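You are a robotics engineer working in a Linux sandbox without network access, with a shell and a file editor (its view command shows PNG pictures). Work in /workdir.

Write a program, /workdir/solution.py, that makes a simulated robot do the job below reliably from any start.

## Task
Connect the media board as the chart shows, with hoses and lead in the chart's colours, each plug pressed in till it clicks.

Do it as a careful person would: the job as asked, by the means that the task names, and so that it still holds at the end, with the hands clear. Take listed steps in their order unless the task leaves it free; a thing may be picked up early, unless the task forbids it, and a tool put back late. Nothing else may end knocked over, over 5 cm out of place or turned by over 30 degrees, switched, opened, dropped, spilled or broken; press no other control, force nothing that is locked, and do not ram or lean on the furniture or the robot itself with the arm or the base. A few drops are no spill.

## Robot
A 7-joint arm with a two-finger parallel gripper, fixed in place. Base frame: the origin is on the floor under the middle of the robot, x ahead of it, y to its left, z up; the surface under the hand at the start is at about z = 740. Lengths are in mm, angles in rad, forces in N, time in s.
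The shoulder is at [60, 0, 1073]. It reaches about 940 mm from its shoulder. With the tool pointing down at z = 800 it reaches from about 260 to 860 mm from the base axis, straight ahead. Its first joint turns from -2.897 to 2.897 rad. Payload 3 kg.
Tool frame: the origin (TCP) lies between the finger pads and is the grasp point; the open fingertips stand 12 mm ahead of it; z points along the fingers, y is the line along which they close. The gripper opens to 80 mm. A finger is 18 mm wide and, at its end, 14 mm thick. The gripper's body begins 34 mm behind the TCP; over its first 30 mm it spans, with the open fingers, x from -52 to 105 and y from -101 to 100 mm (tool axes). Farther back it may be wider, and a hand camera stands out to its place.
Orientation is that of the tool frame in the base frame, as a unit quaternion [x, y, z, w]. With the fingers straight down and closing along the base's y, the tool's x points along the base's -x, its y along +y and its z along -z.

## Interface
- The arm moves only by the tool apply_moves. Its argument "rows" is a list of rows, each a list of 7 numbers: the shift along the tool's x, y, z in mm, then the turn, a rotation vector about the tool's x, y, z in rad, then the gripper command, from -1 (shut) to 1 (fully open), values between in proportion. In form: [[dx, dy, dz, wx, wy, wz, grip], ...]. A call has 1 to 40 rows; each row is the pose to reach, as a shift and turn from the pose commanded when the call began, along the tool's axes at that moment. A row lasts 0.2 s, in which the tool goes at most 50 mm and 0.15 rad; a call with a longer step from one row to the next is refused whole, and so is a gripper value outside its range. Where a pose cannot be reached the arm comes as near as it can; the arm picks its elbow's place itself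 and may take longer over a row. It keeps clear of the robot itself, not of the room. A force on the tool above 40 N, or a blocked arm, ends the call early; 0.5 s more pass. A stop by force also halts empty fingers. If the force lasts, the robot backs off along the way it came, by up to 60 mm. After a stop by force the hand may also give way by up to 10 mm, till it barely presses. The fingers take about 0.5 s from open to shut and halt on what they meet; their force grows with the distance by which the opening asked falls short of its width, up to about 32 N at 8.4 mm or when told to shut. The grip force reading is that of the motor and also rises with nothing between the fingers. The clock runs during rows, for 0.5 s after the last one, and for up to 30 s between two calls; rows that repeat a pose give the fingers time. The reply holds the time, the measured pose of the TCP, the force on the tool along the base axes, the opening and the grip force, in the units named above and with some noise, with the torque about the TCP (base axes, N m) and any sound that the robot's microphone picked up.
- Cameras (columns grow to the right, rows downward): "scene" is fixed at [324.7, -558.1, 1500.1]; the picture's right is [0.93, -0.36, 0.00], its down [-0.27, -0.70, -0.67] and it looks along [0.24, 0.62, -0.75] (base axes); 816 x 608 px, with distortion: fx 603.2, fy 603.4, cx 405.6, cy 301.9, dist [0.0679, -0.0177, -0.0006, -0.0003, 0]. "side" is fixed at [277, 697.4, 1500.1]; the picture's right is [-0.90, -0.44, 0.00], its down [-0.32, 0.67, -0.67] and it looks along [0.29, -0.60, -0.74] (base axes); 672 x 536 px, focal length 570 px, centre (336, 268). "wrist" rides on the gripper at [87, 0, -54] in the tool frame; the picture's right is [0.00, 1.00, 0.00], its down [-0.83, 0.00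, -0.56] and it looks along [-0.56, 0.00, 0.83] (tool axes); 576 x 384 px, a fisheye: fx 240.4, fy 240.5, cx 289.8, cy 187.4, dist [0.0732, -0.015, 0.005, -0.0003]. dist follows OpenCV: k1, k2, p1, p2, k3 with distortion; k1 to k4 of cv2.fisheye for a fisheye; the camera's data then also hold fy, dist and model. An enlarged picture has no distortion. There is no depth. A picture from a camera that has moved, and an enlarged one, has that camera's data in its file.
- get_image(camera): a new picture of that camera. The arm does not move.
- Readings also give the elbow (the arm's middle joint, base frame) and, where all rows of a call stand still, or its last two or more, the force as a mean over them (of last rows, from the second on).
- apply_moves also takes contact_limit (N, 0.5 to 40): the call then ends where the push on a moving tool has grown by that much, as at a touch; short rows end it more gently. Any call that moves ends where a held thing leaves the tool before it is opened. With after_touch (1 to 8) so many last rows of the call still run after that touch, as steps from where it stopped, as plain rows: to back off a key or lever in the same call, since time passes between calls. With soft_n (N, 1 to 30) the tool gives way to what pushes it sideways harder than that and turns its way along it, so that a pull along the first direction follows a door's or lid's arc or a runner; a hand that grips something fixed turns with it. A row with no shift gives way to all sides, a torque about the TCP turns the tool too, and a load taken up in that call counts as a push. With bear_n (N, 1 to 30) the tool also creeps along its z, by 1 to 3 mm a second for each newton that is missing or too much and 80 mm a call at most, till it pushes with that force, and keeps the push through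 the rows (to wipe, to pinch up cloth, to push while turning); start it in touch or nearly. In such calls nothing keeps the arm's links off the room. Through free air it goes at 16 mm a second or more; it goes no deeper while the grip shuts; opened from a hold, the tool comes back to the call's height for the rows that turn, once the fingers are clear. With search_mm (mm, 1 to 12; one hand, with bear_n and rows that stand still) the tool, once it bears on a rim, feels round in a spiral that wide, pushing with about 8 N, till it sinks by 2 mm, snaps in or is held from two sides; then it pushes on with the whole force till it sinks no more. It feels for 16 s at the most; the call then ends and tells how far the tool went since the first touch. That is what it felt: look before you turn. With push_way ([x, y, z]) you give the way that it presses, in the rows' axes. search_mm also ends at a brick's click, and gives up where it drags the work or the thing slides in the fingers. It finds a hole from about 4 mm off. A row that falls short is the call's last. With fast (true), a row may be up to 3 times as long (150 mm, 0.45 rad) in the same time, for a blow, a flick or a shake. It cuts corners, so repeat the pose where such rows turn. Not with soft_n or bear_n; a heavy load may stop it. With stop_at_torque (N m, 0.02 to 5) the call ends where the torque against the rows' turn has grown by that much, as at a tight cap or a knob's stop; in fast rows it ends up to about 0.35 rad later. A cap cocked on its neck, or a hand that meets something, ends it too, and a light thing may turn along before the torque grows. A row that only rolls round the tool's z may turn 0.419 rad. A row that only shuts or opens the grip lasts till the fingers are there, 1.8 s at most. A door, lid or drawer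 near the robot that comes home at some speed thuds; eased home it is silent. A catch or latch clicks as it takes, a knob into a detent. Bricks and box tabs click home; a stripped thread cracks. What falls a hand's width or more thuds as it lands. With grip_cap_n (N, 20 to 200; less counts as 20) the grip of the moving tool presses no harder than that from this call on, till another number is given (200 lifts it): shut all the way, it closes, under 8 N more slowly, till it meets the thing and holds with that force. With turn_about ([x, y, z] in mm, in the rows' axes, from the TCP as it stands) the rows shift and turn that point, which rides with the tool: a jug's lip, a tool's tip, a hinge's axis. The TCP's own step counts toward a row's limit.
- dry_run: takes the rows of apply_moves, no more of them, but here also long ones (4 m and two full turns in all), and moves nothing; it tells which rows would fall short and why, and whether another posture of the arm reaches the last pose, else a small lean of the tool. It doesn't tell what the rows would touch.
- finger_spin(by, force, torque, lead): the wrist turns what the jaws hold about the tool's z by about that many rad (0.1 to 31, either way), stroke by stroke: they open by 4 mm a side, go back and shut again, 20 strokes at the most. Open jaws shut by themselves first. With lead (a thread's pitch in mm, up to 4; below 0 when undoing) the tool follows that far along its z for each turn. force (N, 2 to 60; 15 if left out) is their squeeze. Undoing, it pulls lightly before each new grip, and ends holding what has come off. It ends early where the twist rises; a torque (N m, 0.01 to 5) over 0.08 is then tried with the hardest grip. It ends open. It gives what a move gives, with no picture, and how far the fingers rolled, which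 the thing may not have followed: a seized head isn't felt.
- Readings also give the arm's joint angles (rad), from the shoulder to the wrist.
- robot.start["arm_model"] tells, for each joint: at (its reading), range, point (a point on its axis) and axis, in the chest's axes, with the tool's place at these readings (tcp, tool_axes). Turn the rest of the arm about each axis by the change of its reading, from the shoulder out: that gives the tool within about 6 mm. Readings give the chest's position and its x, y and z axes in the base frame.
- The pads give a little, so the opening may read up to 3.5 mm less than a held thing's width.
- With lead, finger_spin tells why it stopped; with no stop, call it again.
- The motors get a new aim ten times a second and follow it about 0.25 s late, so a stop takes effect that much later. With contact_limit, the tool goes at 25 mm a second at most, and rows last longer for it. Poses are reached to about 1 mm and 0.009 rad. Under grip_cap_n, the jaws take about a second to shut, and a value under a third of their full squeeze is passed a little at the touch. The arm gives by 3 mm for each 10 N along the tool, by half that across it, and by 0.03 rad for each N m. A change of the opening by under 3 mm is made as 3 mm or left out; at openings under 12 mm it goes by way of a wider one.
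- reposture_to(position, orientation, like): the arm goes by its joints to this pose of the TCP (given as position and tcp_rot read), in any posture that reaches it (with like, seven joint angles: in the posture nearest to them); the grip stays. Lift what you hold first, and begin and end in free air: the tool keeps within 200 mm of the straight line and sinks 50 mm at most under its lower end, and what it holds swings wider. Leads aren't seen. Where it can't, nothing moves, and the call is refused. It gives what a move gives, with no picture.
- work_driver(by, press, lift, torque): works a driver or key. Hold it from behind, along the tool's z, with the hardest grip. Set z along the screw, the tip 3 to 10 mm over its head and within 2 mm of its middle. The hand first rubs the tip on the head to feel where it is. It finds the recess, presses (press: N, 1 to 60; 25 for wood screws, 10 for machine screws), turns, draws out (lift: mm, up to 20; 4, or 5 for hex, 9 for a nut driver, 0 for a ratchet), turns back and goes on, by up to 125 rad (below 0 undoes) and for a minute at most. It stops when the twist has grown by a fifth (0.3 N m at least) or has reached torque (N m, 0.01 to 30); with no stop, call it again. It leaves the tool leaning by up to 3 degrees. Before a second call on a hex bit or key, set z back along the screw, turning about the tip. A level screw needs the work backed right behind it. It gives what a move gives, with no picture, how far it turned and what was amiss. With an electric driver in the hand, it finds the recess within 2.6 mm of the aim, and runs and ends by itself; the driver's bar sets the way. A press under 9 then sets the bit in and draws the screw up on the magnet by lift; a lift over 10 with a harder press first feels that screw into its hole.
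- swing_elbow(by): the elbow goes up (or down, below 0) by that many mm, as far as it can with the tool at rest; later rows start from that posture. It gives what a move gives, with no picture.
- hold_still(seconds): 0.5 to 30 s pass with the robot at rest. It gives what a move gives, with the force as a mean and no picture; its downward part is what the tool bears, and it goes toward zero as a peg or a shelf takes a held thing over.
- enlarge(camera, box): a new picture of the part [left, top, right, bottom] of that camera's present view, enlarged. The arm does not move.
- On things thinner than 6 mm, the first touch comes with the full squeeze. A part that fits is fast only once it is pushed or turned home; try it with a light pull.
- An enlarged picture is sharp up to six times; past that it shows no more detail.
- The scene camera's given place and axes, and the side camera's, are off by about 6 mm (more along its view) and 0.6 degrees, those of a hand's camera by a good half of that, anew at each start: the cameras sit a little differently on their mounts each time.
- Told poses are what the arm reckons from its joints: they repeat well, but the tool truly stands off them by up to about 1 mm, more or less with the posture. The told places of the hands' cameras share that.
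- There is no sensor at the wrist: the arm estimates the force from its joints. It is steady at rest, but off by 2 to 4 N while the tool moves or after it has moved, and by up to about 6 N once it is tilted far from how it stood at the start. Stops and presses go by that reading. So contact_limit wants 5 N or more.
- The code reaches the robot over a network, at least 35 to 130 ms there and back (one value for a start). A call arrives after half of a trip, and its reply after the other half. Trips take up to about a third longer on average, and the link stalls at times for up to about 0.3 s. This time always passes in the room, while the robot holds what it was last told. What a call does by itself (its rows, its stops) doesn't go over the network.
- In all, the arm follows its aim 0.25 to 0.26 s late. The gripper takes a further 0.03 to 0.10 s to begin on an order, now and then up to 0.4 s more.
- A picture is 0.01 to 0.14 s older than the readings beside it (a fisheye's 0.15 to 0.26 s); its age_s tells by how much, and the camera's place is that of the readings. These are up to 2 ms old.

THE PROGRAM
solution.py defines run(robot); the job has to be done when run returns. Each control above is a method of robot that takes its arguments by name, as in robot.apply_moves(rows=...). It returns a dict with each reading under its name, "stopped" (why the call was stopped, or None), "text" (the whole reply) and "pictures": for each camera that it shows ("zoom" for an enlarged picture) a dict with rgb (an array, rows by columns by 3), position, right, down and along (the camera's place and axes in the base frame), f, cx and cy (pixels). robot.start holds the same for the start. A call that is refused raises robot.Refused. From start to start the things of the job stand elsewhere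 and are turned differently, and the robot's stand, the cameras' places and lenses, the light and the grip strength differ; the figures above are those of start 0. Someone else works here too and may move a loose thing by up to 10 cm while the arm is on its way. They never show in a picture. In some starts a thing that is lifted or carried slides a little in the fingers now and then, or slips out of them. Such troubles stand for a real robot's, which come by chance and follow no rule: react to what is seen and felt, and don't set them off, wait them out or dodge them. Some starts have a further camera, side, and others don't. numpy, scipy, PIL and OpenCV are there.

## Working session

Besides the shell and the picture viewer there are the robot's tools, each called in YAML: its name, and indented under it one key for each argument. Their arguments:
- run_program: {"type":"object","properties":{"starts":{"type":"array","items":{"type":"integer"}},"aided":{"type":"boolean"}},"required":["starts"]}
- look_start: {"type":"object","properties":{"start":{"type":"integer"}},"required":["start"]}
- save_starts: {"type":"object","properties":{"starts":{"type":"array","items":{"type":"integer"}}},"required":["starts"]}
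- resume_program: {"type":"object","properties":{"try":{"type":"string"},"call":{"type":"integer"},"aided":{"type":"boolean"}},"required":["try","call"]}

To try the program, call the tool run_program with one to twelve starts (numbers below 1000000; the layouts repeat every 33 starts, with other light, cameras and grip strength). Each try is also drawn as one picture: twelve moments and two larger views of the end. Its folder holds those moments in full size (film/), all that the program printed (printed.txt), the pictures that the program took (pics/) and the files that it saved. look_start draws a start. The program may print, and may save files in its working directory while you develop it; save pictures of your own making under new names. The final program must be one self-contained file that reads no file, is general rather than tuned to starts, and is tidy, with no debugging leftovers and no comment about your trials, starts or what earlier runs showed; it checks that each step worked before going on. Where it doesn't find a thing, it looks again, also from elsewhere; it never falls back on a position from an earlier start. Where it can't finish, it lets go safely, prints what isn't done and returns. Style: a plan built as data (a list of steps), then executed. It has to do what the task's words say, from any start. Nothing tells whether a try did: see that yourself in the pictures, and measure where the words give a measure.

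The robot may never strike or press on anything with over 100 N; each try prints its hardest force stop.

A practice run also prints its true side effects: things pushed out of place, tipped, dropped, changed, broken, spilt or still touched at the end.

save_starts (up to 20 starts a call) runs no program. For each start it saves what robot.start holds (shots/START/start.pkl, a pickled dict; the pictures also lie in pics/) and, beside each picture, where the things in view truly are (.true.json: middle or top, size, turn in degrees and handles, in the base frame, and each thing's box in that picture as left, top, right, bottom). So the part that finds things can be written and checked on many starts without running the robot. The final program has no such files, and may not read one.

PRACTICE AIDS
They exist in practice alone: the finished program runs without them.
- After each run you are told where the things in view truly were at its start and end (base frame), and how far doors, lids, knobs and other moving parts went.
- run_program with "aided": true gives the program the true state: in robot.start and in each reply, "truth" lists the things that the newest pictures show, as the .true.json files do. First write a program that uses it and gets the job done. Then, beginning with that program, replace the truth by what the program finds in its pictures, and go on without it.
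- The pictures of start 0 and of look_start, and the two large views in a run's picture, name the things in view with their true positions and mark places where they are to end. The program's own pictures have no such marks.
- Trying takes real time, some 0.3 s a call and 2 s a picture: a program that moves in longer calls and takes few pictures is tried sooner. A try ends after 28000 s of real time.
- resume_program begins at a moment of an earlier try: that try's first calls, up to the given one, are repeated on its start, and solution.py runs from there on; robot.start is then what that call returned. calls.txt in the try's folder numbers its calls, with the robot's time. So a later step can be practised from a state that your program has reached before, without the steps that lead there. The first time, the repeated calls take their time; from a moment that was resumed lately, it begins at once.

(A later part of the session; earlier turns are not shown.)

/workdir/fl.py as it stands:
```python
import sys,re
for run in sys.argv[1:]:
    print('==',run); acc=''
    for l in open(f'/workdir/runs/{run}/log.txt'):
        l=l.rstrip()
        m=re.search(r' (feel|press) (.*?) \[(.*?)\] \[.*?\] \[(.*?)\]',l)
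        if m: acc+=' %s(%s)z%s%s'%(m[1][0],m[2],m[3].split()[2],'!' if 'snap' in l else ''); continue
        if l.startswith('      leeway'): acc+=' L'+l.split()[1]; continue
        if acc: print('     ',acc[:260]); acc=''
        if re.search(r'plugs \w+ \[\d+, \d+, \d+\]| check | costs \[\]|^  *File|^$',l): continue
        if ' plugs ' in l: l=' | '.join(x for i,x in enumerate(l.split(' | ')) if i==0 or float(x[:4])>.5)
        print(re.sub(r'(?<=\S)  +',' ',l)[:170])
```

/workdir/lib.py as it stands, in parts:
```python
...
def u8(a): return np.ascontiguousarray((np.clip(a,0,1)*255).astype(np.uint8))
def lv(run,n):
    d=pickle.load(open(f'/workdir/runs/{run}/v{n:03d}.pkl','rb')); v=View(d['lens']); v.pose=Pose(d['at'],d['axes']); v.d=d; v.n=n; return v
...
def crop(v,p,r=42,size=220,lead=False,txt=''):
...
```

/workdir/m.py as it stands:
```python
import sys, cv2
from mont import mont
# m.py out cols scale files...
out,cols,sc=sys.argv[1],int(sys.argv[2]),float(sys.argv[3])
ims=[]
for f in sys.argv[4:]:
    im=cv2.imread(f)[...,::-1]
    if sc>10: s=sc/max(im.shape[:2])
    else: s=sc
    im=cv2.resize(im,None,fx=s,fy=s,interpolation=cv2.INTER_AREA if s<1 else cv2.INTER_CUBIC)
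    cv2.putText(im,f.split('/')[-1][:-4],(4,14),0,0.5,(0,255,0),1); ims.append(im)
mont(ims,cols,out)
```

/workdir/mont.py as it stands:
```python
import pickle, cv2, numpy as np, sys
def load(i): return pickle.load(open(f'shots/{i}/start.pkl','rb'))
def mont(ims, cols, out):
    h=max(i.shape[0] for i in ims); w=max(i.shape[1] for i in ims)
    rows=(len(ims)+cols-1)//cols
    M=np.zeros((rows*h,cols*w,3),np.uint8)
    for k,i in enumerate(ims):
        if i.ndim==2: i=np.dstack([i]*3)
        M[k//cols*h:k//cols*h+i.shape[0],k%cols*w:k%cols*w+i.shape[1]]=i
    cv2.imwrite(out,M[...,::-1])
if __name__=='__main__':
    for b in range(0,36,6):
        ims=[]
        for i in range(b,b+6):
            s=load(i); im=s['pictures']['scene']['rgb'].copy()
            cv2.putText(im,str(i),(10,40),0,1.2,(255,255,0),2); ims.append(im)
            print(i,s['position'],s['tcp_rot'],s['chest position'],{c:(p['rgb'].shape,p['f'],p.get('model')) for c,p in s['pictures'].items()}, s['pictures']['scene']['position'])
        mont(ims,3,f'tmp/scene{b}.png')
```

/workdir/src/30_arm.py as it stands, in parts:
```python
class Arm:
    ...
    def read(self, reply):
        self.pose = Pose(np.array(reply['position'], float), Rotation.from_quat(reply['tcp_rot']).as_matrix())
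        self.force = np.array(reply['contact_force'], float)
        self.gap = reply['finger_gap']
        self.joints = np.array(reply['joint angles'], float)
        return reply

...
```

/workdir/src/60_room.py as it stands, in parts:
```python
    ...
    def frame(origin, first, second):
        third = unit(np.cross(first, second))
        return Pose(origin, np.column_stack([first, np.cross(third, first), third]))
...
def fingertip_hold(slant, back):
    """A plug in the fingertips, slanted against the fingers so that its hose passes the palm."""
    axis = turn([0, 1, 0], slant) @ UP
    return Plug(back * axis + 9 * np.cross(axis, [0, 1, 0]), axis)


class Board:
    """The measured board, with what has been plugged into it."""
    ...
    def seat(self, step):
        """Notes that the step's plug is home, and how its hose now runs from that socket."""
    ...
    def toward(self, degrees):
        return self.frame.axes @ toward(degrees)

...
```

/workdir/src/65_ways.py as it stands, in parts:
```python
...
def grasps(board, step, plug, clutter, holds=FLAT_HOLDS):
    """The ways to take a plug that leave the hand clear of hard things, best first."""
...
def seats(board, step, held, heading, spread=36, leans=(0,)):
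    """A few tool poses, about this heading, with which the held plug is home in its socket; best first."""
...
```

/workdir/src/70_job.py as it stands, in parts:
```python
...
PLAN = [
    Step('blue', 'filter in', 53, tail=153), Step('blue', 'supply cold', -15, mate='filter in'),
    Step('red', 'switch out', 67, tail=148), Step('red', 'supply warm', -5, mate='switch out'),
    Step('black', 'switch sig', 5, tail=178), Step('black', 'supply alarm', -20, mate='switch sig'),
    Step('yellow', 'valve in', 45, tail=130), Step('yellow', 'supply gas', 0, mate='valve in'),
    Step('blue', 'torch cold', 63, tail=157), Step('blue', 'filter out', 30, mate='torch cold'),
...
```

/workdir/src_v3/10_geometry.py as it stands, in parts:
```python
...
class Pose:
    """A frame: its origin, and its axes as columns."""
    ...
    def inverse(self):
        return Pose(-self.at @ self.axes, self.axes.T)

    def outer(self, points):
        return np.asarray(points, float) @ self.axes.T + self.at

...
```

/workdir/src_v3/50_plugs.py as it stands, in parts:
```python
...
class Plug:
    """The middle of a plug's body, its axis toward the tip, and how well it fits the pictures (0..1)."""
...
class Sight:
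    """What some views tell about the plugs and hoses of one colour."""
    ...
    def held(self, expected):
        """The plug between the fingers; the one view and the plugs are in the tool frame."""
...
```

```bash
cd /workdir && python3 fl.py 028_start3 | awk '/DONE supply warm/,/DONE valve in/' | cut -c1-200 | head -50
```

```text
177.9 DONE supply warm wall 232 call 118
185.6 plugs black [23, 24]
190.5 plugs black [25, 26] 0.68 [-113.1 -83.6 6.3] 98 1
190.5 costs [40, 46, 52]
       L-0.82 L-1.32 L-0.42 L0.24
196.3 near 0.65 40 -79 46
200.3 down err [-0.3 -0.1 0.9] [-1.9 0.8 4. ] [] [ 0.2 0.7 -0.3 2.1 1.3 1. 0.3]
217.6 held v28 fit 0.65 tip along 0.2 n -0.2 y 0.1 pitch 0.3 gap 14.0 [ 1.4 1.2 -0.9 2. 1.2 0. 0.2]
       L0.43
217.6 seat -15 [-0. -0.] [ 6.7 14.9] 2.0 [ 0.7 -0.5]
       f(0 0)z-3.9 p(18 0 0)z-13.1!
227.6 DONE switch sig wall 290 call 146
237.5 plugs black [29, 30] 0.73 [-127. 146.2 7. ] -175 -12
       L1.04
241.2 near 0.66 87 8 65
   !! 245.7 apply_moves stopped in row 3: the force on the tool changed by as much as was asked; the commanded pose now lies on the row's line, as far along as the tool g
245.7 down err [-0.1 -0.8 3.3] [ 0.7 -0.7 3.3] ["stopped in row 3: the force on the tool changed by as much as was asked; the commanded pose now lies on the row's line, a
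249.4 TROUBLE supply alarm its plug had to be drawn clear first 14.0
260.7 plugs black [32, 33] 0.73 [-155.5 168.1 8.9] 172 -1
       L1.04
264.5 near 0.69 82 -7 65
268.5 down err [ 0.4 -0.1 -0.5] [ 1.4 -0.5 1.9] [] [0.4 0.8 0.1 1.8 0.2 1. 0.5]
271.8 TROUBLE supply alarm its plug had to be drawn clear first 14.8
283.1 plugs black [35, 36] 0.73 [-158.6 170.5 8.9] 172 0
       L1.04
286.8 near 0.71 119 -7 65
290.9 down err [-0.6 -0.6 0. ] [0.7 0.2 0.5] [] [0.5 0.7 0. 1.8 0.3 1. 0.4]
293.9 TROUBLE supply alarm its plug had to be drawn clear first 14.8
305.3 plugs black [38, 39] 0.74 [-158.8 170.9 8.9] 172 0
       L1.04
309.0 near 0.69 160 -8 65
313.1 down err [-0.1 -0.1 -0.1] [0.6 0. 1.1] [] [ 0.5 0.7 -0. 1.8 0.3 1. 0.4]
316.2 TROUBLE supply alarm its plug had to be drawn clear first 14.8
327.5 plugs black [41, 42] 0.74 [-157.3 169.5 9.3] 173 0
       L0.87
331.6 near 0.67 182 -7 90
335.6 down err [ 0.2 -0.2 0.5] [-0.5 0.8 1.5] [] [ 0.7 0.7 -0.1 2. -0.2 0.6 0.9]
339.0 TROUBLE supply alarm its plug had to be drawn clear first 14.0
350.8 plugs yellow [44, 45] 0.71 [-205. 313.7 6.6] 94 0
350.8 costs [12, 15, 18, 18, 19, 19]
       L0.51
356.7 near 0.73 12 -85 40
361.1 down err [ 0.1 -0. 0.7] [-2.5 -0.3 -1.1] [] [0.3 0.8 0.4 2. 1.6 0.5 0.6]
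378.7 held v47 fit 0.64 tip along -0.6 n -0.2 y 0.2 pitch 1.0 gap 14.0 [ 0.2 0.5 0.2 2.1 1.9 0.2 -2.3]
       L0.81
378.7 seat 45 [-0. 0.] [ 6.2 22. ] 6.0 [ 0.6 -0.1]
       f(0 0)z-3.8 p(18 0 0)z-13.7!
388.9 DONE valve in wall 448 call 261
```

```bash
cd /workdir && python3 m.py /tmp/a.png 3 600 runs/028_start3/s05.png runs/028_start4/s05.png runs/028_start5/s05.png runs/028_start3/t01.png runs/028_start8/s05.png runs/028_start19/s05.png
```

```text
(no output)
```

View /tmp/a.png

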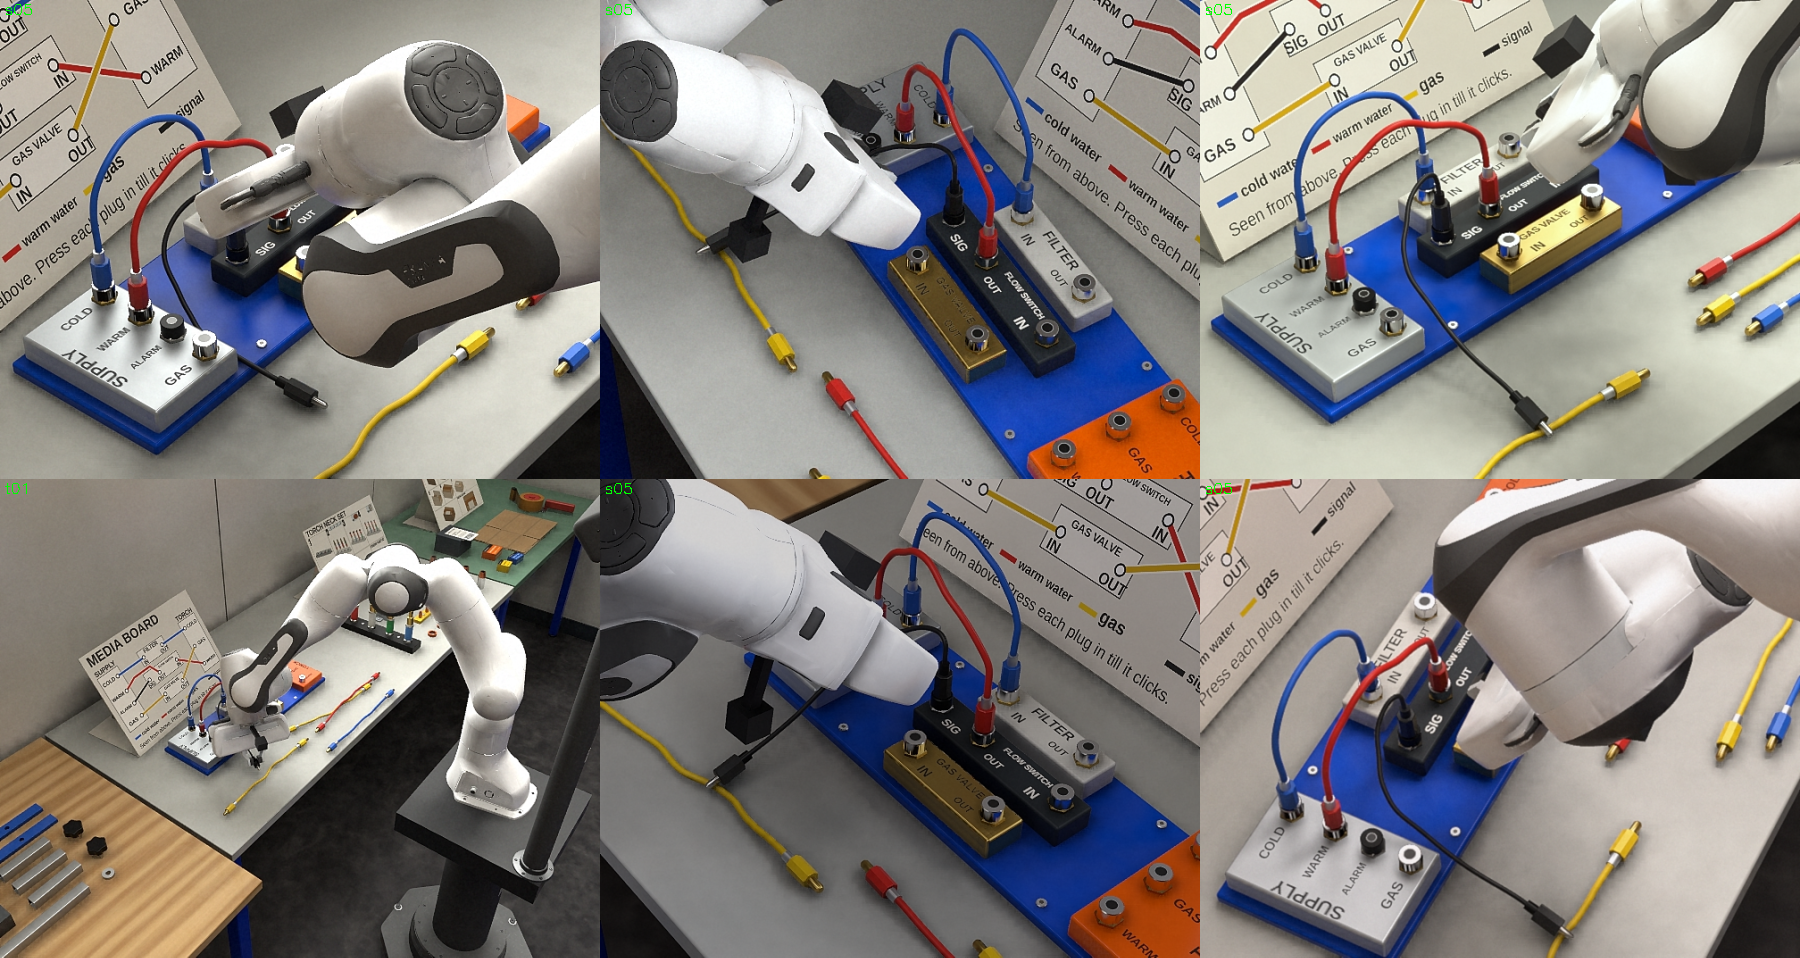

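```bash
cd /workdir && cat > t21.py <<'E'
from lib import *
B=Board(Pose(np.array([745,140,740.]),np.eye(3))); none=np.zeros((0,3))
for step in PLAN[:5]: B.seat(step)
step=PLAN[5]
H=((37, 7), (40, 8), (43, 8.5), (46, 8.5),(51,8),(56,7),(61,6))
print([bool(seats(B,step,fingertip_hold(*h),step.heading)) for h in H])
for az in (140,175,200):
  print('az',az)
  for x in (-110,-125,-140,-160,-180,-200):
    row=[]
    for y in (40,80,120,150,180,210,240):
        g=grasps(B,step,Plug(B.frame.outer([x,y,7.5]),toward(az)),none,H)
        row.append('%3d/%2d'%(g[0].cost,np.degrees(np.arccos(g[0].held.axis[2]))+.5) if g else '   -  ')
    print(x,*row)
E
time python3 t21.py; python3 fl.py 028_start4 | awk '/DONE torch warm/,0' | cut -c1-260 | head -40; nproc
```

```text
[True, True, True, True, True, True, True]
az 140
-110    -      -      -      -      -      -      -  
-125    -      -      -      -      -      -      -  
-140    -      -    92/61    -    91/61    -      -  
-160  66/51  65/51  76/51  91/61  80/61  63/61  47/51
-180  47/46  39/40  48/40  69/43  68/61  51/56  39/51
-200  41/43  38/40  43/40  58/43  59/56  45/51  30/46
az 175
-110    -      -      -      -      -      -      -  
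-125    -      -   100/61    -      -      -      -  
-140    -      -    83/56    -      -      -      -  
-160  82/61  91/61  71/56  74/61  74/61  56/61  54/61
-180  63/51  75/51  59/43  53/51  49/51  35/51  28/43
-200  53/43  58/43  51/43  45/46  39/43  28/43  19/43
az 200
-110    -      -      -      -      -      -      -  
-125    -    91/61    -      -      -      -      -  
-140    -    83/56    -      -      -      -      -  
-160  95/61  66/51  67/56  72/61  56/56  53/61  51/61
-180  85/51  55/43  47/46  39/46  29/43  28/43  22/43
-200  76/51  48/43  37/43  30/40  23/43  14/40  17/43
515.6 DONE torch warm wall 651 call 342
521.1 plugs yellow [63, 64] 0.73 [-156.1 -44. 20.1] 143 -46
521.1 costs [17, 18, 18, 18, 18, 19]
       L0.31
524.7 near 0.69 17 -32 37
528.8 down err [ 0.1 -0.5 -0.3] [-0.4 1.1 1.1] ['stops so far: 1, the hardest at 40 N'] [-0.2 0.6 0.3 2. -0.1 0.5 0.6]
533.4 held v66 fit 0.63 tip along 2.4 n -2.1 y 0.9 pitch 3.2 gap 14.5 [-0.2 0.7 0.2 2.1 -0.3 -0.2 -0. ]
       L0.40
533.4 seat 15 [-0. -0.] [ 7.2 19.6] 9.0 [-0.4 0.4]
       f(0 0)z-2.7 p(18 0 0)z-5.3 p(22 0 0)z-6.6 p(23 -2 0)z-8.3 p(23 2 0)z-8.2 p(24 0 1.5)z-8.4 p(24 0 -1.5)z-8.4 p(25 -4 0)z-8.5 p(25 4 0)z-8.5 p(28 0 0)z-8.9 p(28 -2 0)z-9.2
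553.6 held v67 fit 0.59 tip along -4.2 n -2.2 y 0.2 pitch -2.3 gap 13.9 [-0.2 0.7 0.2 2. -0.3 -0.1 -0. ]
       L0.33
553.6 seat 15 [0. 0.] [ 3.3 18.4] 11.0 [-0.2 0.2]
       f(0 0)z-1.1 f(2 0)z-2. p(18 0 0)z-4.2 p(22 0 0)z-4.5 p(23 -2 0)z-4.9 p(23 2 0)z-5.1 p(24 0 1.5)z-5.6 p(24 0 -1.5)z-5.8 p(25 -4 0)z-6. p(25 4 0)z-6.4 p(28 0 0)z-7.1 p(28 -2 0)z-7.5
576.2 held v68 fit 0.57 tip along -1.7 n 2.0 y 0.8 pitch 5.1 gap 13.9 [-0.2 0.7 0.2 2.1 -0.3 -0.2 -0. ]
       L0.47
576.2 seat 15 [-0. -0.] [ 2.8 18.2] 8.0 [0.9 0.2]
       f(0 0)z-4.3 p(18 0 0)z-6.3 p(22 0 0)z-8.3 p(23 -2 0)z-10.5 p(23 2 0)z-13.2 p(24 0 1.5)z-13.8 p(24 0 -1.5)z-14. p(25 -4 0)z-13.9 p(25 4 0)z-14.5 p(28 0 0)z-14.8 p(28 -2 0)z-14.8
595.8 TROUBLE valve out the plug did not click 13.9
608.7 plugs yellow [69, 70] 0.72 [-149.3 -46.9 20.1] 170 -47
608.7 costs [36, 36, 36, 37, 37, 37]
       L0.31
612.3 near 0.63 36 -5 37
616.3 down err [ 0.7 -0.4 0.4] [ 0. 0.6 -0.1] ['stops so far: 1, the hardest at 40 N'] [-0.2 0.7 0.3 2. -0.2 0.6 0.2]
620.4 held v72 fit 0.70 tip along 0.5 n 1.2 y -0.2 pitch -7.2 gap 13.9 [-0.2 0.7 0.2 2.1 -0.3 -0.2 -0.1]
       L0.11
620.4 seat 15 [ 0. -0.] [ 7.8 20.3] 19.0 [ 0.9 -0.1]
       f(0 0)z-2.4 p(18 0 0)z-8.9 p(22 0 0)z-13.5!
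631.4 DONE valve out wall 797 call 436
2
real	0m40.064s
user	0m37.837s
sys	0m2.146s
```

```bash
cd /workdir && awk '/DONE torch warm/,0' runs/028_start4/log.txt | grep -E "feel|press|held" | cut -c1-130 | head -30
```

```text
533.4  held v66 fit 0.63 tip along 2.4 n -2.1 y 0.9 pitch 3.2 gap 14.5 [-0.2  0.7  0.2  2.1 -0.3 -0.2 -0. ]
538.1  feel 0 0 [ 0.4 -0.3 -2.7] [ 0.1 -0.4  0.1] [2.9 1.7 6.9] 14.5 ['stops so far: 1, the hardest at 40 N']
540.0  press 18 0 0 [ 2.5  0.8 -5.3] [ 0.  -1.3 -0.1] [ 3.3  3.6 23.1] 14.2 ['stops so far: 1, the hardest at 40 N']
541.2  press 22 0 0 [ 3.9  1.1 -6.6] [ 0.  -1.7 -0.2] [ 5.3  4.6 26.6] 14.2 ['stops so far: 1, the hardest at 40 N']
542.2  press 23 -2 0 [ 3.2  0.9 -8.3] [ 0.2 -3.7  0. ] [ 6.1  4.2 27. ] 13.9 ['stops so far: 1, the hardest at 40 N']
543.2  press 23 2 0 [ 5.   1.5 -8.2] [-0.1  0.6  0. ] [ 4.3  2.2 23.1] 13.9 ['stops so far: 1, the hardest at 40 N']
544.2  press 24 0 1.5 [ 4.8  0.7 -8.4] [-1.1 -1.5  0.6] [ 5.3  2.8 25.8] 13.9 ['stops so far: 1, the hardest at 40 N']
545.3  press 24 0 -1.5 [ 4.4  2.1 -8.4] [ 1.5 -1.6 -1. ] [ 6.7  2.3 26.4] 13.9 ['stops so far: 1, the hardest at 40 N']
546.3  press 25 -4 0 [ 2.6  0.9 -8.5] [ 0.  -6.  -0.1] [ 5.3  4.9 28.9] 13.9 ['stops so far: 1, the hardest at 40 N']
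547.5  press 25 4 0 [ 6.5  1.8 -8.5] [ 0.2  2.5 -0.3] [ 4.9  4.6 26.8] 13.9 ['stops so far: 1, the hardest at 40 N']
548.8  press 28 0 0 [ 6.1  1.7 -8.9] [ 0.2 -1.4  0. ] [ 9.   4.6 28.7] 13.9 ['stops so far: 1, the hardest at 40 N']
549.8  press 28 -2 0 [ 5.1  1.7 -9.2] [-0.  -4.  -0.3] [10.2  5.4 29.3] 13.9 ['stops so far: 1, the hardest at 40 N']
553.6  held v67 fit 0.59 tip along -4.2 n -2.2 y 0.2 pitch -2.3 gap 13.9 [-0.2  0.7  0.2  2.  -0.3 -0.1 -0. ]
558.2  feel 0 0 [ 0.8  0.4 -1.1] [-0.1 -0.1 -0.2] [1.8 2.8 9.7] 13.9 ['stops so far: 1, the hardest at 40 N']
560.7  feel 2 0 [ 2.1  0.6 -2. ] [ 0.4 -0.2  0.3] [-0.2  2.2  5.7] 13.9 ['stops so far: 1, the hardest at 40 N']
562.5  press 18 0 0 [ 2.9  0.5 -4.2] [ 0.5 -1.1  0.1] [ 1.2  3.2 23.5] 13.9 ['stops so far: 1, the hardest at 40 N']
563.7  press 22 0 0 [ 3.2  0.5 -4.5] [ 0.4 -1.4  0.1] [ 0.4  2.5 27.8] 13.9 ['stops so far: 1, the hardest at 40 N']
564.8  press 23 -2 0 [ 3.1  0.6 -4.9] [ 0.3 -3.5  0.1] [ 3.6  2.  30. ] 13.9 ['stops so far: 1, the hardest at 40 N']
565.8  press 23 2 0 [ 4.9  0.9 -5.1] [0.3 0.4 0.3] [ 3.3  2.6 25.8] 13.9 ['stops so far: 1, the hardest at 40 N']
566.8  press 24 0 1.5 [ 4.8  0.4 -5.6] [-0.8 -1.7  0.8] [ 4.5  3.3 29.2] 13.9 ['stops so far: 1, the hardest at 40 N']
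567.8  press 24 0 -1.5 [ 4.8  1.7 -5.8] [ 1.3 -1.7 -1. ] [ 5.3  3.7 27.4] 13.9 ['stops so far: 1, the hardest at 40 N']
568.9  press 25 -4 0 [ 3.4  0.7 -6. ] [ 0.4 -6.  -0.3] [ 8.4  2.2 29.6] 13.9 ['stops so far: 1, the hardest at 40 N']
570.1  press 25 4 0 [ 7.1  1.6 -6.4] [ 0.3  2.5 -0.2] [ 6.   3.  28.2] 13.9 ['stops so far: 1, the hardest at 40 N']
571.3  press 28 0 0 [ 6.5  1.4 -7.1] [ 0.3 -2.  -0. ] [10.5  3.3 29.8] 13.9 ['stops so far: 1, the hardest at 40 N']
572.3  press 28 -2 0 [ 6.2  1.3 -7.5] [ 0.5 -4.1 -0.3] [11.4  6.3 29.8] 13.9 ['stops so far: 1, the hardest at 40 N']
576.2  held v68 fit 0.57 tip along -1.7 n 2.0 y 0.8 pitch 5.1 gap 13.9 [-0.2  0.7  0.2  2.1 -0.3 -0.2 -0. ]
580.5  feel 0 0 [ 0.1 -0.6 -4.3] [-0.   0.2  0.1] [1.  1.3 4. ] 13.9 ['stops so far: 1, the hardest at 40 N']
582.4  press 18 0 0 [ 1.9  0.5 -6.3] [ 0.  -0.3 -0. ] [ 1.8  3.2 22.7] 13.9 ['stops so far: 1, the hardest at 40 N']
583.6  press 22 0 0 [ 2.8  0.6 -8.3] [ 0.  -0.4 -0. ] [ 2.2  3.5 23.9] 13.9 ['stops so far: 1, the hardest at 40 N']
584.6  press 23 -2 0 [  0.8  -0.1 -10.5] [ 0.3 -2.4 -0.3] [-3.3  0.2 19.1] 13.9 ['stops so far: 1, the hardest at 40 N']
```

```bash
cd /workdir && cat > t22.py <<'E'
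from lib import *
ims=[]
for run,n,col in [('028_start4',66,'yellow'),('028_start4',67,'yellow'),('028_start4',68,'yellow'),('028_start4',72,'yellow')]:
    v=lv(run,n); v.pose=Pose(v.d['tcp'],v.d['R']).inverse()@v.pose
    h=fingertip_hold(37,7); s=Sight([v],col).held(h); nn=np.cross(h.axis,[0,1,0])
    print(n,s.fit,np.degrees(s.axis@nn),s.axis[1],s.at)
    ims+= [crop(v,s,r=30,size=480)]
for run,n,col in [('028_start4',66,'yellow'),('028_start4',67,'yellow'),('028_start4',68,'yellow'),('028_start4',72,'yellow')]:
    v=lv(run,n); ims.append(cv2.resize(u8(v.rgb),(480,480))); print(v.rgb.shape)
mont(ims,4,'/tmp/a.png')
E
python3 t22.py
```

```text
66 0.6300633259497728 3.1576294862389895 0.018818461178864886 [ 0.69  0.14 11.2 ]
67 0.6241449023726549 -18.877997407228744 -0.006604898829924512 [-3.15 -0.07  9.87]
68 0.5621872972872931 -31.07778530416883 -0.002050361281298155 [-3.07  0.07  8.17]
72 0.6989755774447949 -7.128749226358635 -0.012833252915454021 [-6.47  0.03 14.91]
(576, 576, 3)
(576, 576, 3)
(576, 576, 3)
(576, 576, 3)
```

View /tmp/a.png

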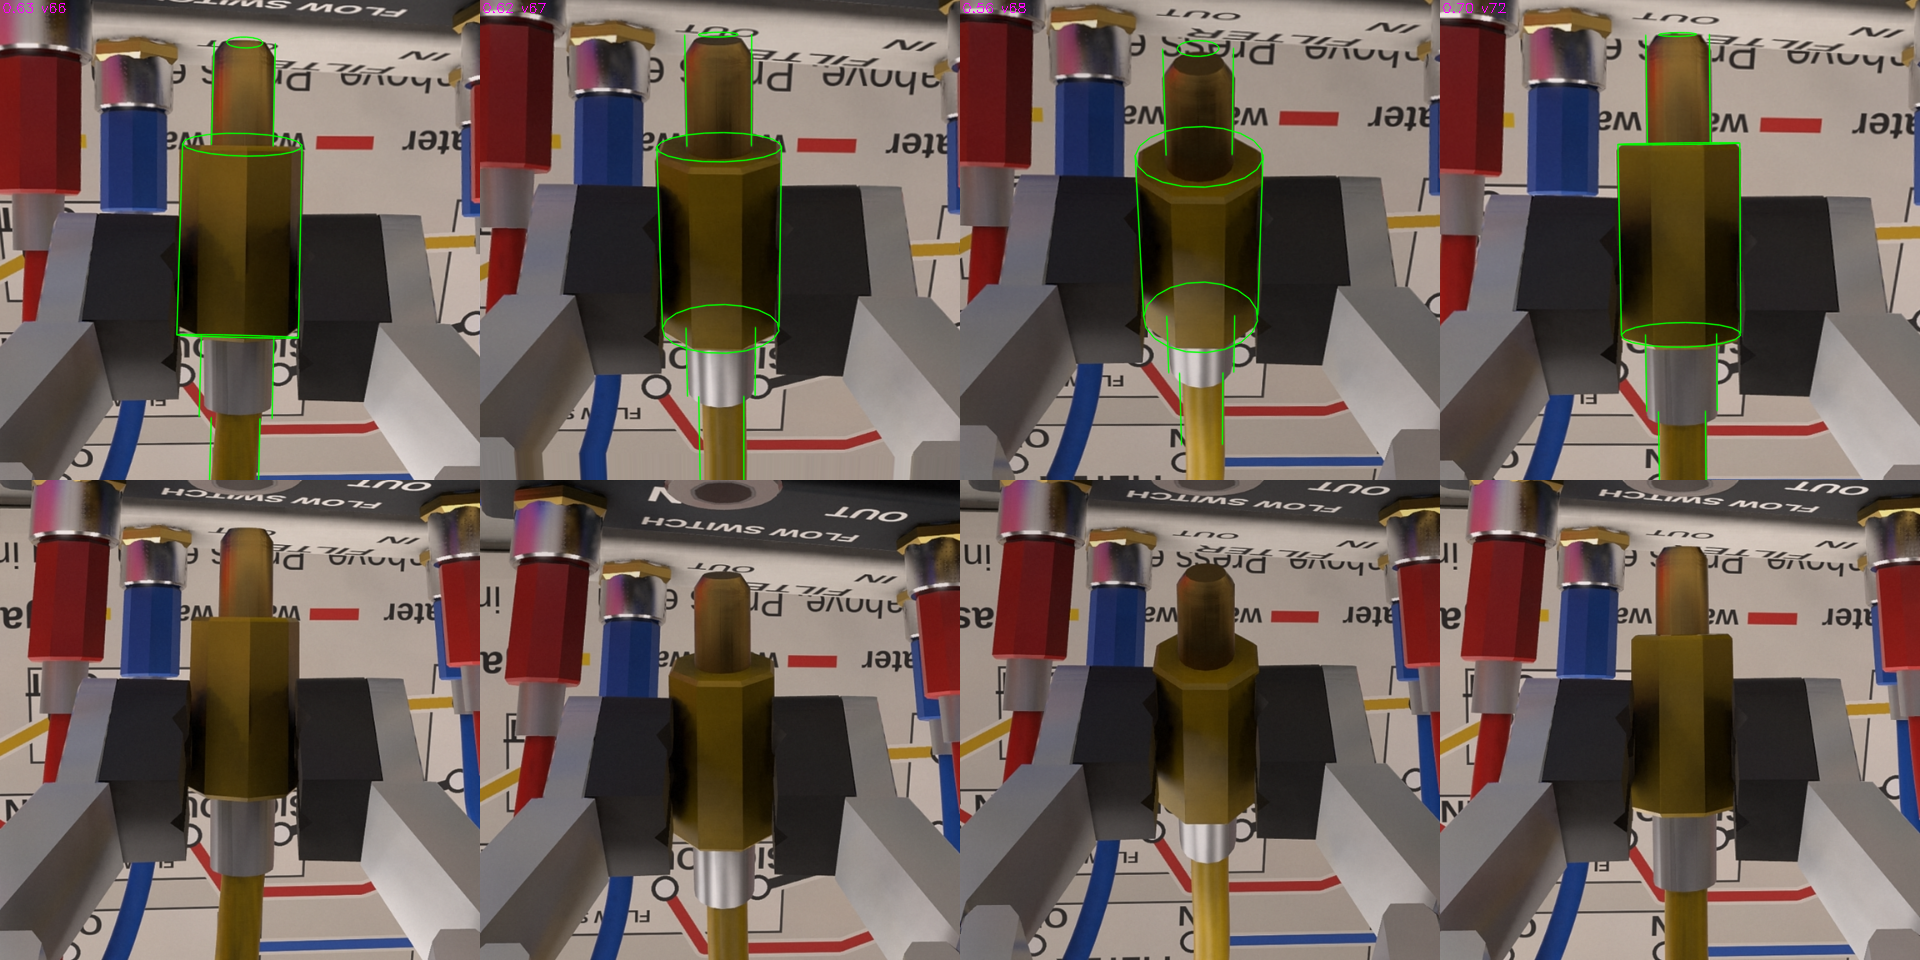

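```bash
cd /workdir && cat > t23.py <<'E'
import glob,re,numpy as np,pickle
R=[]
for d in sorted(glob.glob('runs/02[2-9]_*')+glob.glob('runs/03*')):
    try: L=open(d+'/log.txt').read().split('\n')
    except: continue
    cur=None; col=None; sl=None; k=0
    for l in L:
        m=re.search(r'plugs (\w+)',l)
        if m: col=m[1]
        m=re.search(r'near \S+ \S+ \S+ (\d+)',l)
        if m: sl=int(m[1]); k=0
        m=re.search(r'held v(\d+) fit (\S+) tip along (\S+) n (\S+) y (\S+) pitch (\S+) gap (\S+)',l)
        if m: cur=dict(run=d[5:],v=int(m[1]),col=col,slant=sl,k=k,fit=float(m[2]),along=float(m[3]),n=float(m[4]),pitch=float(m[6]),gap=float(m[7]),P=[],F=[],sock=None); R.append(cur); k+=1
        m=re.search(r' seat (\S+)',l)
        if m and cur: cur['h']=float(m[1])
        m=re.search(r' (feel|press) (.*?) \[(.*?)\] \[(.*?)\] \[(.*?)\]',l)
        if m and cur: cur['P' if m[1]=='press' else 'F'].append((m[2],np.array(m[3].split(),float),np.array(m[4].split(),float),np.array(m[5].split(),float),'snap' in l))
        m=re.search(r'(DONE|TROUBLE) (\w+ \w+)',l)
        if m:
            for r in R:
                if r['sock'] is None: r['sock']=m[2]
pickle.dump(R,open('held.pkl','wb'))
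if __name__=='__main__':
  print(len(R))
  for r in R:
    if not r['P'] or not r['F'] or r['k']: continue
    h=np.radians(r['h']); M=np.array([[np.cos(h),np.sin(h)],[-np.sin(h),np.cos(h)]]); p=r['P'][0]
    if p[4]: continue
    print(r['run'],'%-12s v%d'%(r['sock'],r['v']),r['slant'],'fit',r['fit'],'pitch %5.1f'%r['pitch'],'gap',r['gap'],'feels',len(r['F']),'z0',r['F'][-1][1][2],'z',p[1][2],'drift',(M@p[1][:2]).round(1),'rot',p[2][1],'F',(M@p[3][:2]).round(0),p[3][2],'n',len(r['P']),r['P'][-1][4])
E
python3 t23.py
```

```text
269
027_start19 filter in    v10 40 fit 0.65 pitch  -0.0 gap 13.9 feels 1 z0 -3.5 z -8.9 drift [-0.4 -0. ] rot -0.8 F [-4.  4.] 20.0 n 2 True
027_start19 supply cold  v14 37 fit 0.64 pitch  -7.8 gap 14.3 feels 2 z0 -3.5 z -9.4 drift [-0.1  0.1] rot -0.6 F [-3. -2.] 20.3 n 2 True
027_start19 switch sig   v30 40 fit 0.65 pitch  -4.2 gap 13.9 feels 4 z0 -2.5 z -9.2 drift [ 0.1 -0.1] rot 0.3 F [-1. -1.] 28.8 n 2 True
027_start19 supply alarm v34 43 fit 0.68 pitch   2.2 gap 13.9 feels 4 z0 -4.1 z -7.0 drift [ 0.1 -0.2] rot -0.4 F [-4. -3.] 27.3 n 2 False
027_start24 filter in    v12 40 fit 0.68 pitch  -3.0 gap 13.8 feels 6 z0 -2.9 z -8.2 drift [-0.3  0. ] rot -0.4 F [-2.  2.] 17.8 n 2 True
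027_start24 supply cold  v16 37 fit 0.65 pitch  -7.7 gap 14.1 feels 8 z0 -3.3 z -9.7 drift [-0.2 -0.3] rot -0.6 F [ 0. -7.] 13.5 n 2 True
027_start24 supply warm  v24 37 fit 0.61 pitch -14.0 gap 13.8 feels 1 z0 -2.1 z -2.3 drift [-0.2  0.1] rot -1.1 F [-4. -7.] 28.3 n 1 False
027_start24 switch sig   v31 46 fit 0.65 pitch   1.9 gap 14.1 feels 2 z0 -2.7 z -8.2 drift [-0.3  0.1] rot -0.8 F [-3. -1.] 15.9 n 2 True
027_start24 supply alarm v35 37 fit 0.64 pitch  -4.6 gap 14.1 feels 1 z0 -3.2 z -7.5 drift [-0.1 -0.4] rot -0.3 F [-2. -7.] 19.3 n 6 True
028_start19 supply cold  v14 40 fit 0.6 pitch  -5.5 gap 14.6 feels 1 z0 -3.8 z -9.3 drift [-0.2  0.1] rot -0.5 F [-3. -2.] 21.4 n 2 True
028_start19 supply warm  v22 37 fit 0.59 pitch  -4.8 gap 13.9 feels 1 z0 -3.6 z -9.1 drift [-0.3 -0.1] rot -0.4 F [-3. -1.] 20.6 n 2 True
028_start3 filter in    v10 37 fit 0.7 pitch  -3.7 gap 13.8 feels 1 z0 -3.0 z -9.2 drift [-0.2 -0.3] rot -0.2 F [-3.  8.] 15.2 n 2 True
028_start3 supply cold  v14 37 fit 0.63 pitch  -7.8 gap 14.0 feels 1 z0 -4.2 z -9.4 drift [0.5 0.2] rot -0.2 F [-5.  1.] 14.0 n 3 True
028_start3 switch out   v18 40 fit 0.69 pitch   0.4 gap 14.0 feels 1 z0 -3.7 z -9.4 drift [-0.1 -0. ] rot -0.4 F [-2.  8.] 15.4 n 2 True
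028_start3 supply warm  v22 37 fit 0.62 pitch  -5.4 gap 14.0 feels 1 z0 -4.3 z -9.8 drift [-0.1  0.3] rot -0.4 F [-10.   0.] 12.8 n 2 True
028_start3 torch cold   v55 40 fit 0.68 pitch  -0.5 gap 14.0 feels 1 z0 -3.6 z -9.8 drift [-0.4 -0.3] rot -0.3 F [-5. 10.] 16.3 n 2 True
028_start3 filter out   v59 37 fit 0.63 pitch  -7.4 gap 14.2 feels 1 z0 -3.8 z -9.7 drift [ 0.8 -0. ] rot -0.9 F [-3.  7.] 14.4 n 2 True
028_start3 switch in    v65 43 fit 0.66 pitch  -1.5 gap 14.0 feels 1 z0 -3.8 z -9.9 drift [-0.   0.1] rot -0.7 F [-2.  7.] 16.4 n 2 True
028_start3 torch warm   v73 37 fit 0.66 pitch  -2.2 gap 14.0 feels 1 z0 -3.3 z -9.5 drift [-0.  -0.4] rot -0.3 F [-4.  9.] 17.7 n 2 True
028_start3 valve out    v77 37 fit 0.63 pitch  -4.4 gap 14.0 feels 1 z0 -3.9 z -10.4 drift [1.3 0.3] rot -0.8 F [-4.  7.] 14.8 n 2 True
028_start4 filter in    v10 40 fit 0.69 pitch  -0.2 gap 13.9 feels 3 z0 -3.0 z -8.4 drift [-0.  -0.1] rot -0.3 F [-3.  3.] 15.7 n 2 True
028_start4 supply cold  v14 40 fit 0.63 pitch  -3.8 gap 14.5 feels 1 z0 -3.3 z -8.7 drift [-0.3 -0.2] rot -0.3 F [-5. -5.] 19.1 n 2 True
028_start4 switch out   v18 40 fit 0.68 pitch   0.3 gap 13.9 feels 1 z0 -3.1 z -8.7 drift [-0.3 -0.2] rot -0.3 F [-1.  2.] 17.3 n 2 True
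028_start4 supply warm  v22 37 fit 0.62 pitch  -4.3 gap 13.9 feels 1 z0 -2.9 z -8.9 drift [-0.2  0.4] rot -0.6 F [-4. -2.] 16.4 n 2 True
028_start4 switch sig   v30 46 fit 0.72 pitch   2.8 gap 13.9 feels 1 z0 -3.2 z -7.0 drift [0.3 0.1] rot -0.2 F [-4.  0.] 19.2 n 4 True
028_start4 supply alarm v34 37 fit 0.7 pitch  -4.8 gap 13.9 feels 1 z0 -3.6 z -7.1 drift [ 0.4 -0.1] rot -0.7 F [-6. -4.] 21.9 n 3 True
028_start4 supply gas   v42 37 fit 0.61 pitch  -6.7 gap 13.9 feels 1 z0 -2.9 z -9.4 drift [0.6 0.1] rot -0.7 F [-2. -2.] 17.4 n 2 True
028_start4 torch cold   v46 40 fit 0.68 pitch   0.8 gap 13.9 feels 1 z0 -2.1 z -9.0 drift [-0.4  0.1] rot -0.4 F [0. 5.] 16.0 n 2 True
028_start4 filter out   v50 37 fit 0.66 pitch  -4.0 gap 13.9 feels 1 z0 -3.3 z -8.5 drift [-0.1 -0. ] rot -0.6 F [-5.  4.] 17.0 n 2 True
028_start4 switch in    v54 40 fit 0.64 pitch   0.8 gap 13.9 feels 1 z0 -3.1 z -8.6 drift [ 0.1 -0.4] rot -0.1 F [-2.  3.] 16.9 n 2 True
028_start4 valve out    v66 37 fit 0.63 pitch   3.2 gap 14.5 feels 1 z0 -2.7 z -5.3 drift [2.6 0.1] rot -1.3 F [4. 3.] 23.1 n 10 False
028_start4 valve out    v72 37 fit 0.7 pitch  -7.2 gap 13.9 feels 1 z0 -2.4 z -8.9 drift [-0.1 -0.2] rot -0.8 F [-3.  2.] 16.6 n 2 True
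028_start5 filter in    v10 43 fit 0.66 pitch   0.7 gap 14.0 feels 1 z0 -3.7 z -8.5 drift [ 0.9 -0.3] rot -0.8 F [0. 5.] 25.3 n 3 True
028_start5 supply cold  v14 40 fit 0.61 pitch  -2.9 gap 14.8 feels 1 z0 -3.5 z -9.4 drift [ 0.1 -0.1] rot -0.4 F [-2. -4.] 23.4 n 2 True
028_start5 supply warm  v22 37 fit 0.61 pitch  -7.2 gap 14.0 feels 1 z0 -3.5 z -9.1 drift [-0.1 -0. ] rot -0.4 F [-3. -5.] 21.8 n 2 True
028_start5 supply alarm v34 37 fit 0.62 pitch   1.7 gap 14.0 feels 1 z0 -4.1 z -9.3 drift [-0.2 -0.3] rot -0.7 F [-5. -2.] 21.0 n 2 True
028_start5 supply gas   v42 37 fit 0.63 pitch  -5.6 gap 14.0 feels 1 z0 -3.5 z -9.0 drift [0.1 0. ] rot -0.5 F [-5.  1.] 19.9 n 2 True
028_start5 torch cold   v46 40 fit 0.65 pitch  -0.1 gap 14.0 feels 1 z0 -2.9 z -9.1 drift [-0.2 -0.1] rot -0.4 F [1. 8.] 21.8 n 2 True
028_start5 filter out   v50 37 fit 0.67 pitch  -4.3 gap 14.0 feels 1 z0 -3.5 z -9.1 drift [-0.2  0.1] rot -0.6 F [-4.  5.] 22.7 n 2 True
028_start5 switch in    v54 40 fit 0.65 pitch   0.4 gap 14.0 feels 1 z0 -3.3 z -9.3 drift [-0.3 -0.2] rot -0.1 F [-3.  4.] 22.5 n 2 True
028_start5 torch gas    v58 40 fit 0.66 pitch   0.5 gap 14.0 feels 1 z0 -3.4 z -9.4 drift [-0.1 -0.1] rot -0.6 F [0. 9.] 22.5 n 2 True
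028_start7 filter in    v14 40 fit 0.62 pitch  -2.0 gap 13.8 feels 1 z0 -2.9 z -8.6 drift [-0.  -0.1] rot -0.3 F [-3.  1.] 18.1 n 2 True
028_start7 supply cold  v18 37 fit 0.52 pitch  -4.6 gap 13.8 feels 1 z0 -3.2 z -8.6 drift [-0.2  0.3] rot -0.6 F [-3. -5.] 17.5 n 2 True
028_start7 switch out   v22 40 fit 0.62 pitch   0.6 gap 13.8 feels 1 z0 -2.9 z -8.4 drift [-0.2 -0.1] rot -0.3 F [-5.  4.] 18.2 n 2 True
028_start7 supply warm  v26 37 fit 0.54 pitch  -2.8 gap 13.8 feels 1 z0 -3.4 z -8.1 drift [-0.   0.1] rot -0.3 F [-4. -4.] 16.8 n 2 True
028_start7 switch sig   v34 43 fit 0.68 pitch   1.8 gap 13.8 feels 1 z0 -3.3 z -7.1 drift [0.6 0.3] rot -1.2 F [-3. -3.] 18.7 n 5 True
028_start7 supply alarm v38 37 fit 0.61 pitch  -6.0 gap 13.8 feels 1 z0 -3.1 z -6.5 drift [-0.1  0.2] rot -0.7 F [-3. -7.] 22.9 n 5 True
028_start7 valve in     v42 40 fit 0.6 pitch  -1.0 gap 13.8 feels 4 z0 -3.4 z -8.7 drift [-0.5 -0.1] rot -0.6 F [-4.  2.] 18.0 n 2 True
028_start7 torch cold   v59 40 fit 0.64 pitch  -3.6 gap 13.8 feels 1 z0 -2.8 z -8.5 drift [-0.1 -0. ] rot -0.7 F [-3.  5.] 17.3 n 2 True
028_start7 filter out   v63 40 fit 0.59 pitch  -2.5 gap 14.6 feels 1 z0 -2.6 z -8.6 drift [ 0.2 -0.1] rot -0.5 F [-3.  0.] 15.6 n 2 True
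028_start7 switch in    v67 40 fit 0.62 pitch   0.3 gap 14.0 feels 1 z0 -3.1 z -8.6 drift [ 0.2 -0.2] rot -0.5 F [-0.  1.] 17.4 n 2 True
028_start7 valve out    v79 37 fit 0.65 pitch  -2.0 gap 13.8 feels 2 z0 -3.1 z -8.9 drift [-0.1 -0.1] rot -0.4 F [-5. -1.] 17.6 n 2 True
028_start8 filter in    v10 40 fit 0.71 pitch   0.6 gap 13.9 feels 1 z0 -3.2 z -8.4 drift [-0.1  0.2] rot -0.2 F [-4.  3.] 15.7 n 2 True
028_start8 supply cold  v14 37 fit 0.67 pitch  -2.8 gap 13.9 feels 1 z0 -3.7 z -9.1 drift [-0.1  0.4] rot -0.3 F [-2. -6.] 16.0 n 2 True
028_start8 supply warm  v22 37 fit 0.6 pitch  -3.3 gap 13.9 feels 1 z0 -3.2 z -9.0 drift [ 0.3 -0.4] rot -0.5 F [-3. -5.] 15.7 n 2 True
028_start8 switch sig   v30 43 fit 0.68 pitch   2.4 gap 13.9 feels 1 z0 -3.4 z -7.5 drift [ 0.3 -0.3] rot -0.9 F [-2. -2.] 18.1 n 7 True
028_start8 supply alarm v34 37 fit 0.69 pitch   0.6 gap 14.4 feels 1 z0 -3.6 z -8.1 drift [-0.3 -0.2] rot -0.1 F [-2. -7.] 19.6 n 3 True
028_start8 supply gas   v42 37 fit 0.61 pitch  -2.7 gap 13.9 feels 1 z0 -3.0 z -8.8 drift [-0.3 -0.2] rot -0.6 F [-2. -6.] 17.3 n 2 True
028_start8 torch cold   v46 40 fit 0.71 pitch  -7.1 gap 13.9 feels 1 z0 -2.4 z -8.3 drift [0.1 0. ] rot -0.2 F [-1.  3.] 17.1 n 2 True
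028_start8 filter out   v50 37 fit 0.69 pitch  -2.3 gap 13.9 feels 1 z0 -2.9 z -7.7 drift [ 0.8 -0.4] rot -0.7 F [-6.  2.] 16.2 n 3 True
028_start8 switch in    v56 40 fit 0.66 pitch  -0.2 gap 13.9 feels 1 z0 -3.0 z -8.8 drift [-0.1 -0. ] rot -0.2 F [-5.  2.] 16.1 n 2 True
028_start8 torch gas    v60 40 fit 0.66 pitch   1.0 gap 13.9 feels 1 z0 -3.5 z -8.8 drift [-0.3  0.3] rot -0.5 F [-5.  8.] 17.0 n 2 True
028_start8 valve out    v68 37 fit 0.59 pitch  -4.4 gap 13.9 feels 1 z0 -3.2 z -9.0 drift [-0.2  0.1] rot -1.0 F [-4. -4.] 16.4 n 2 True
```

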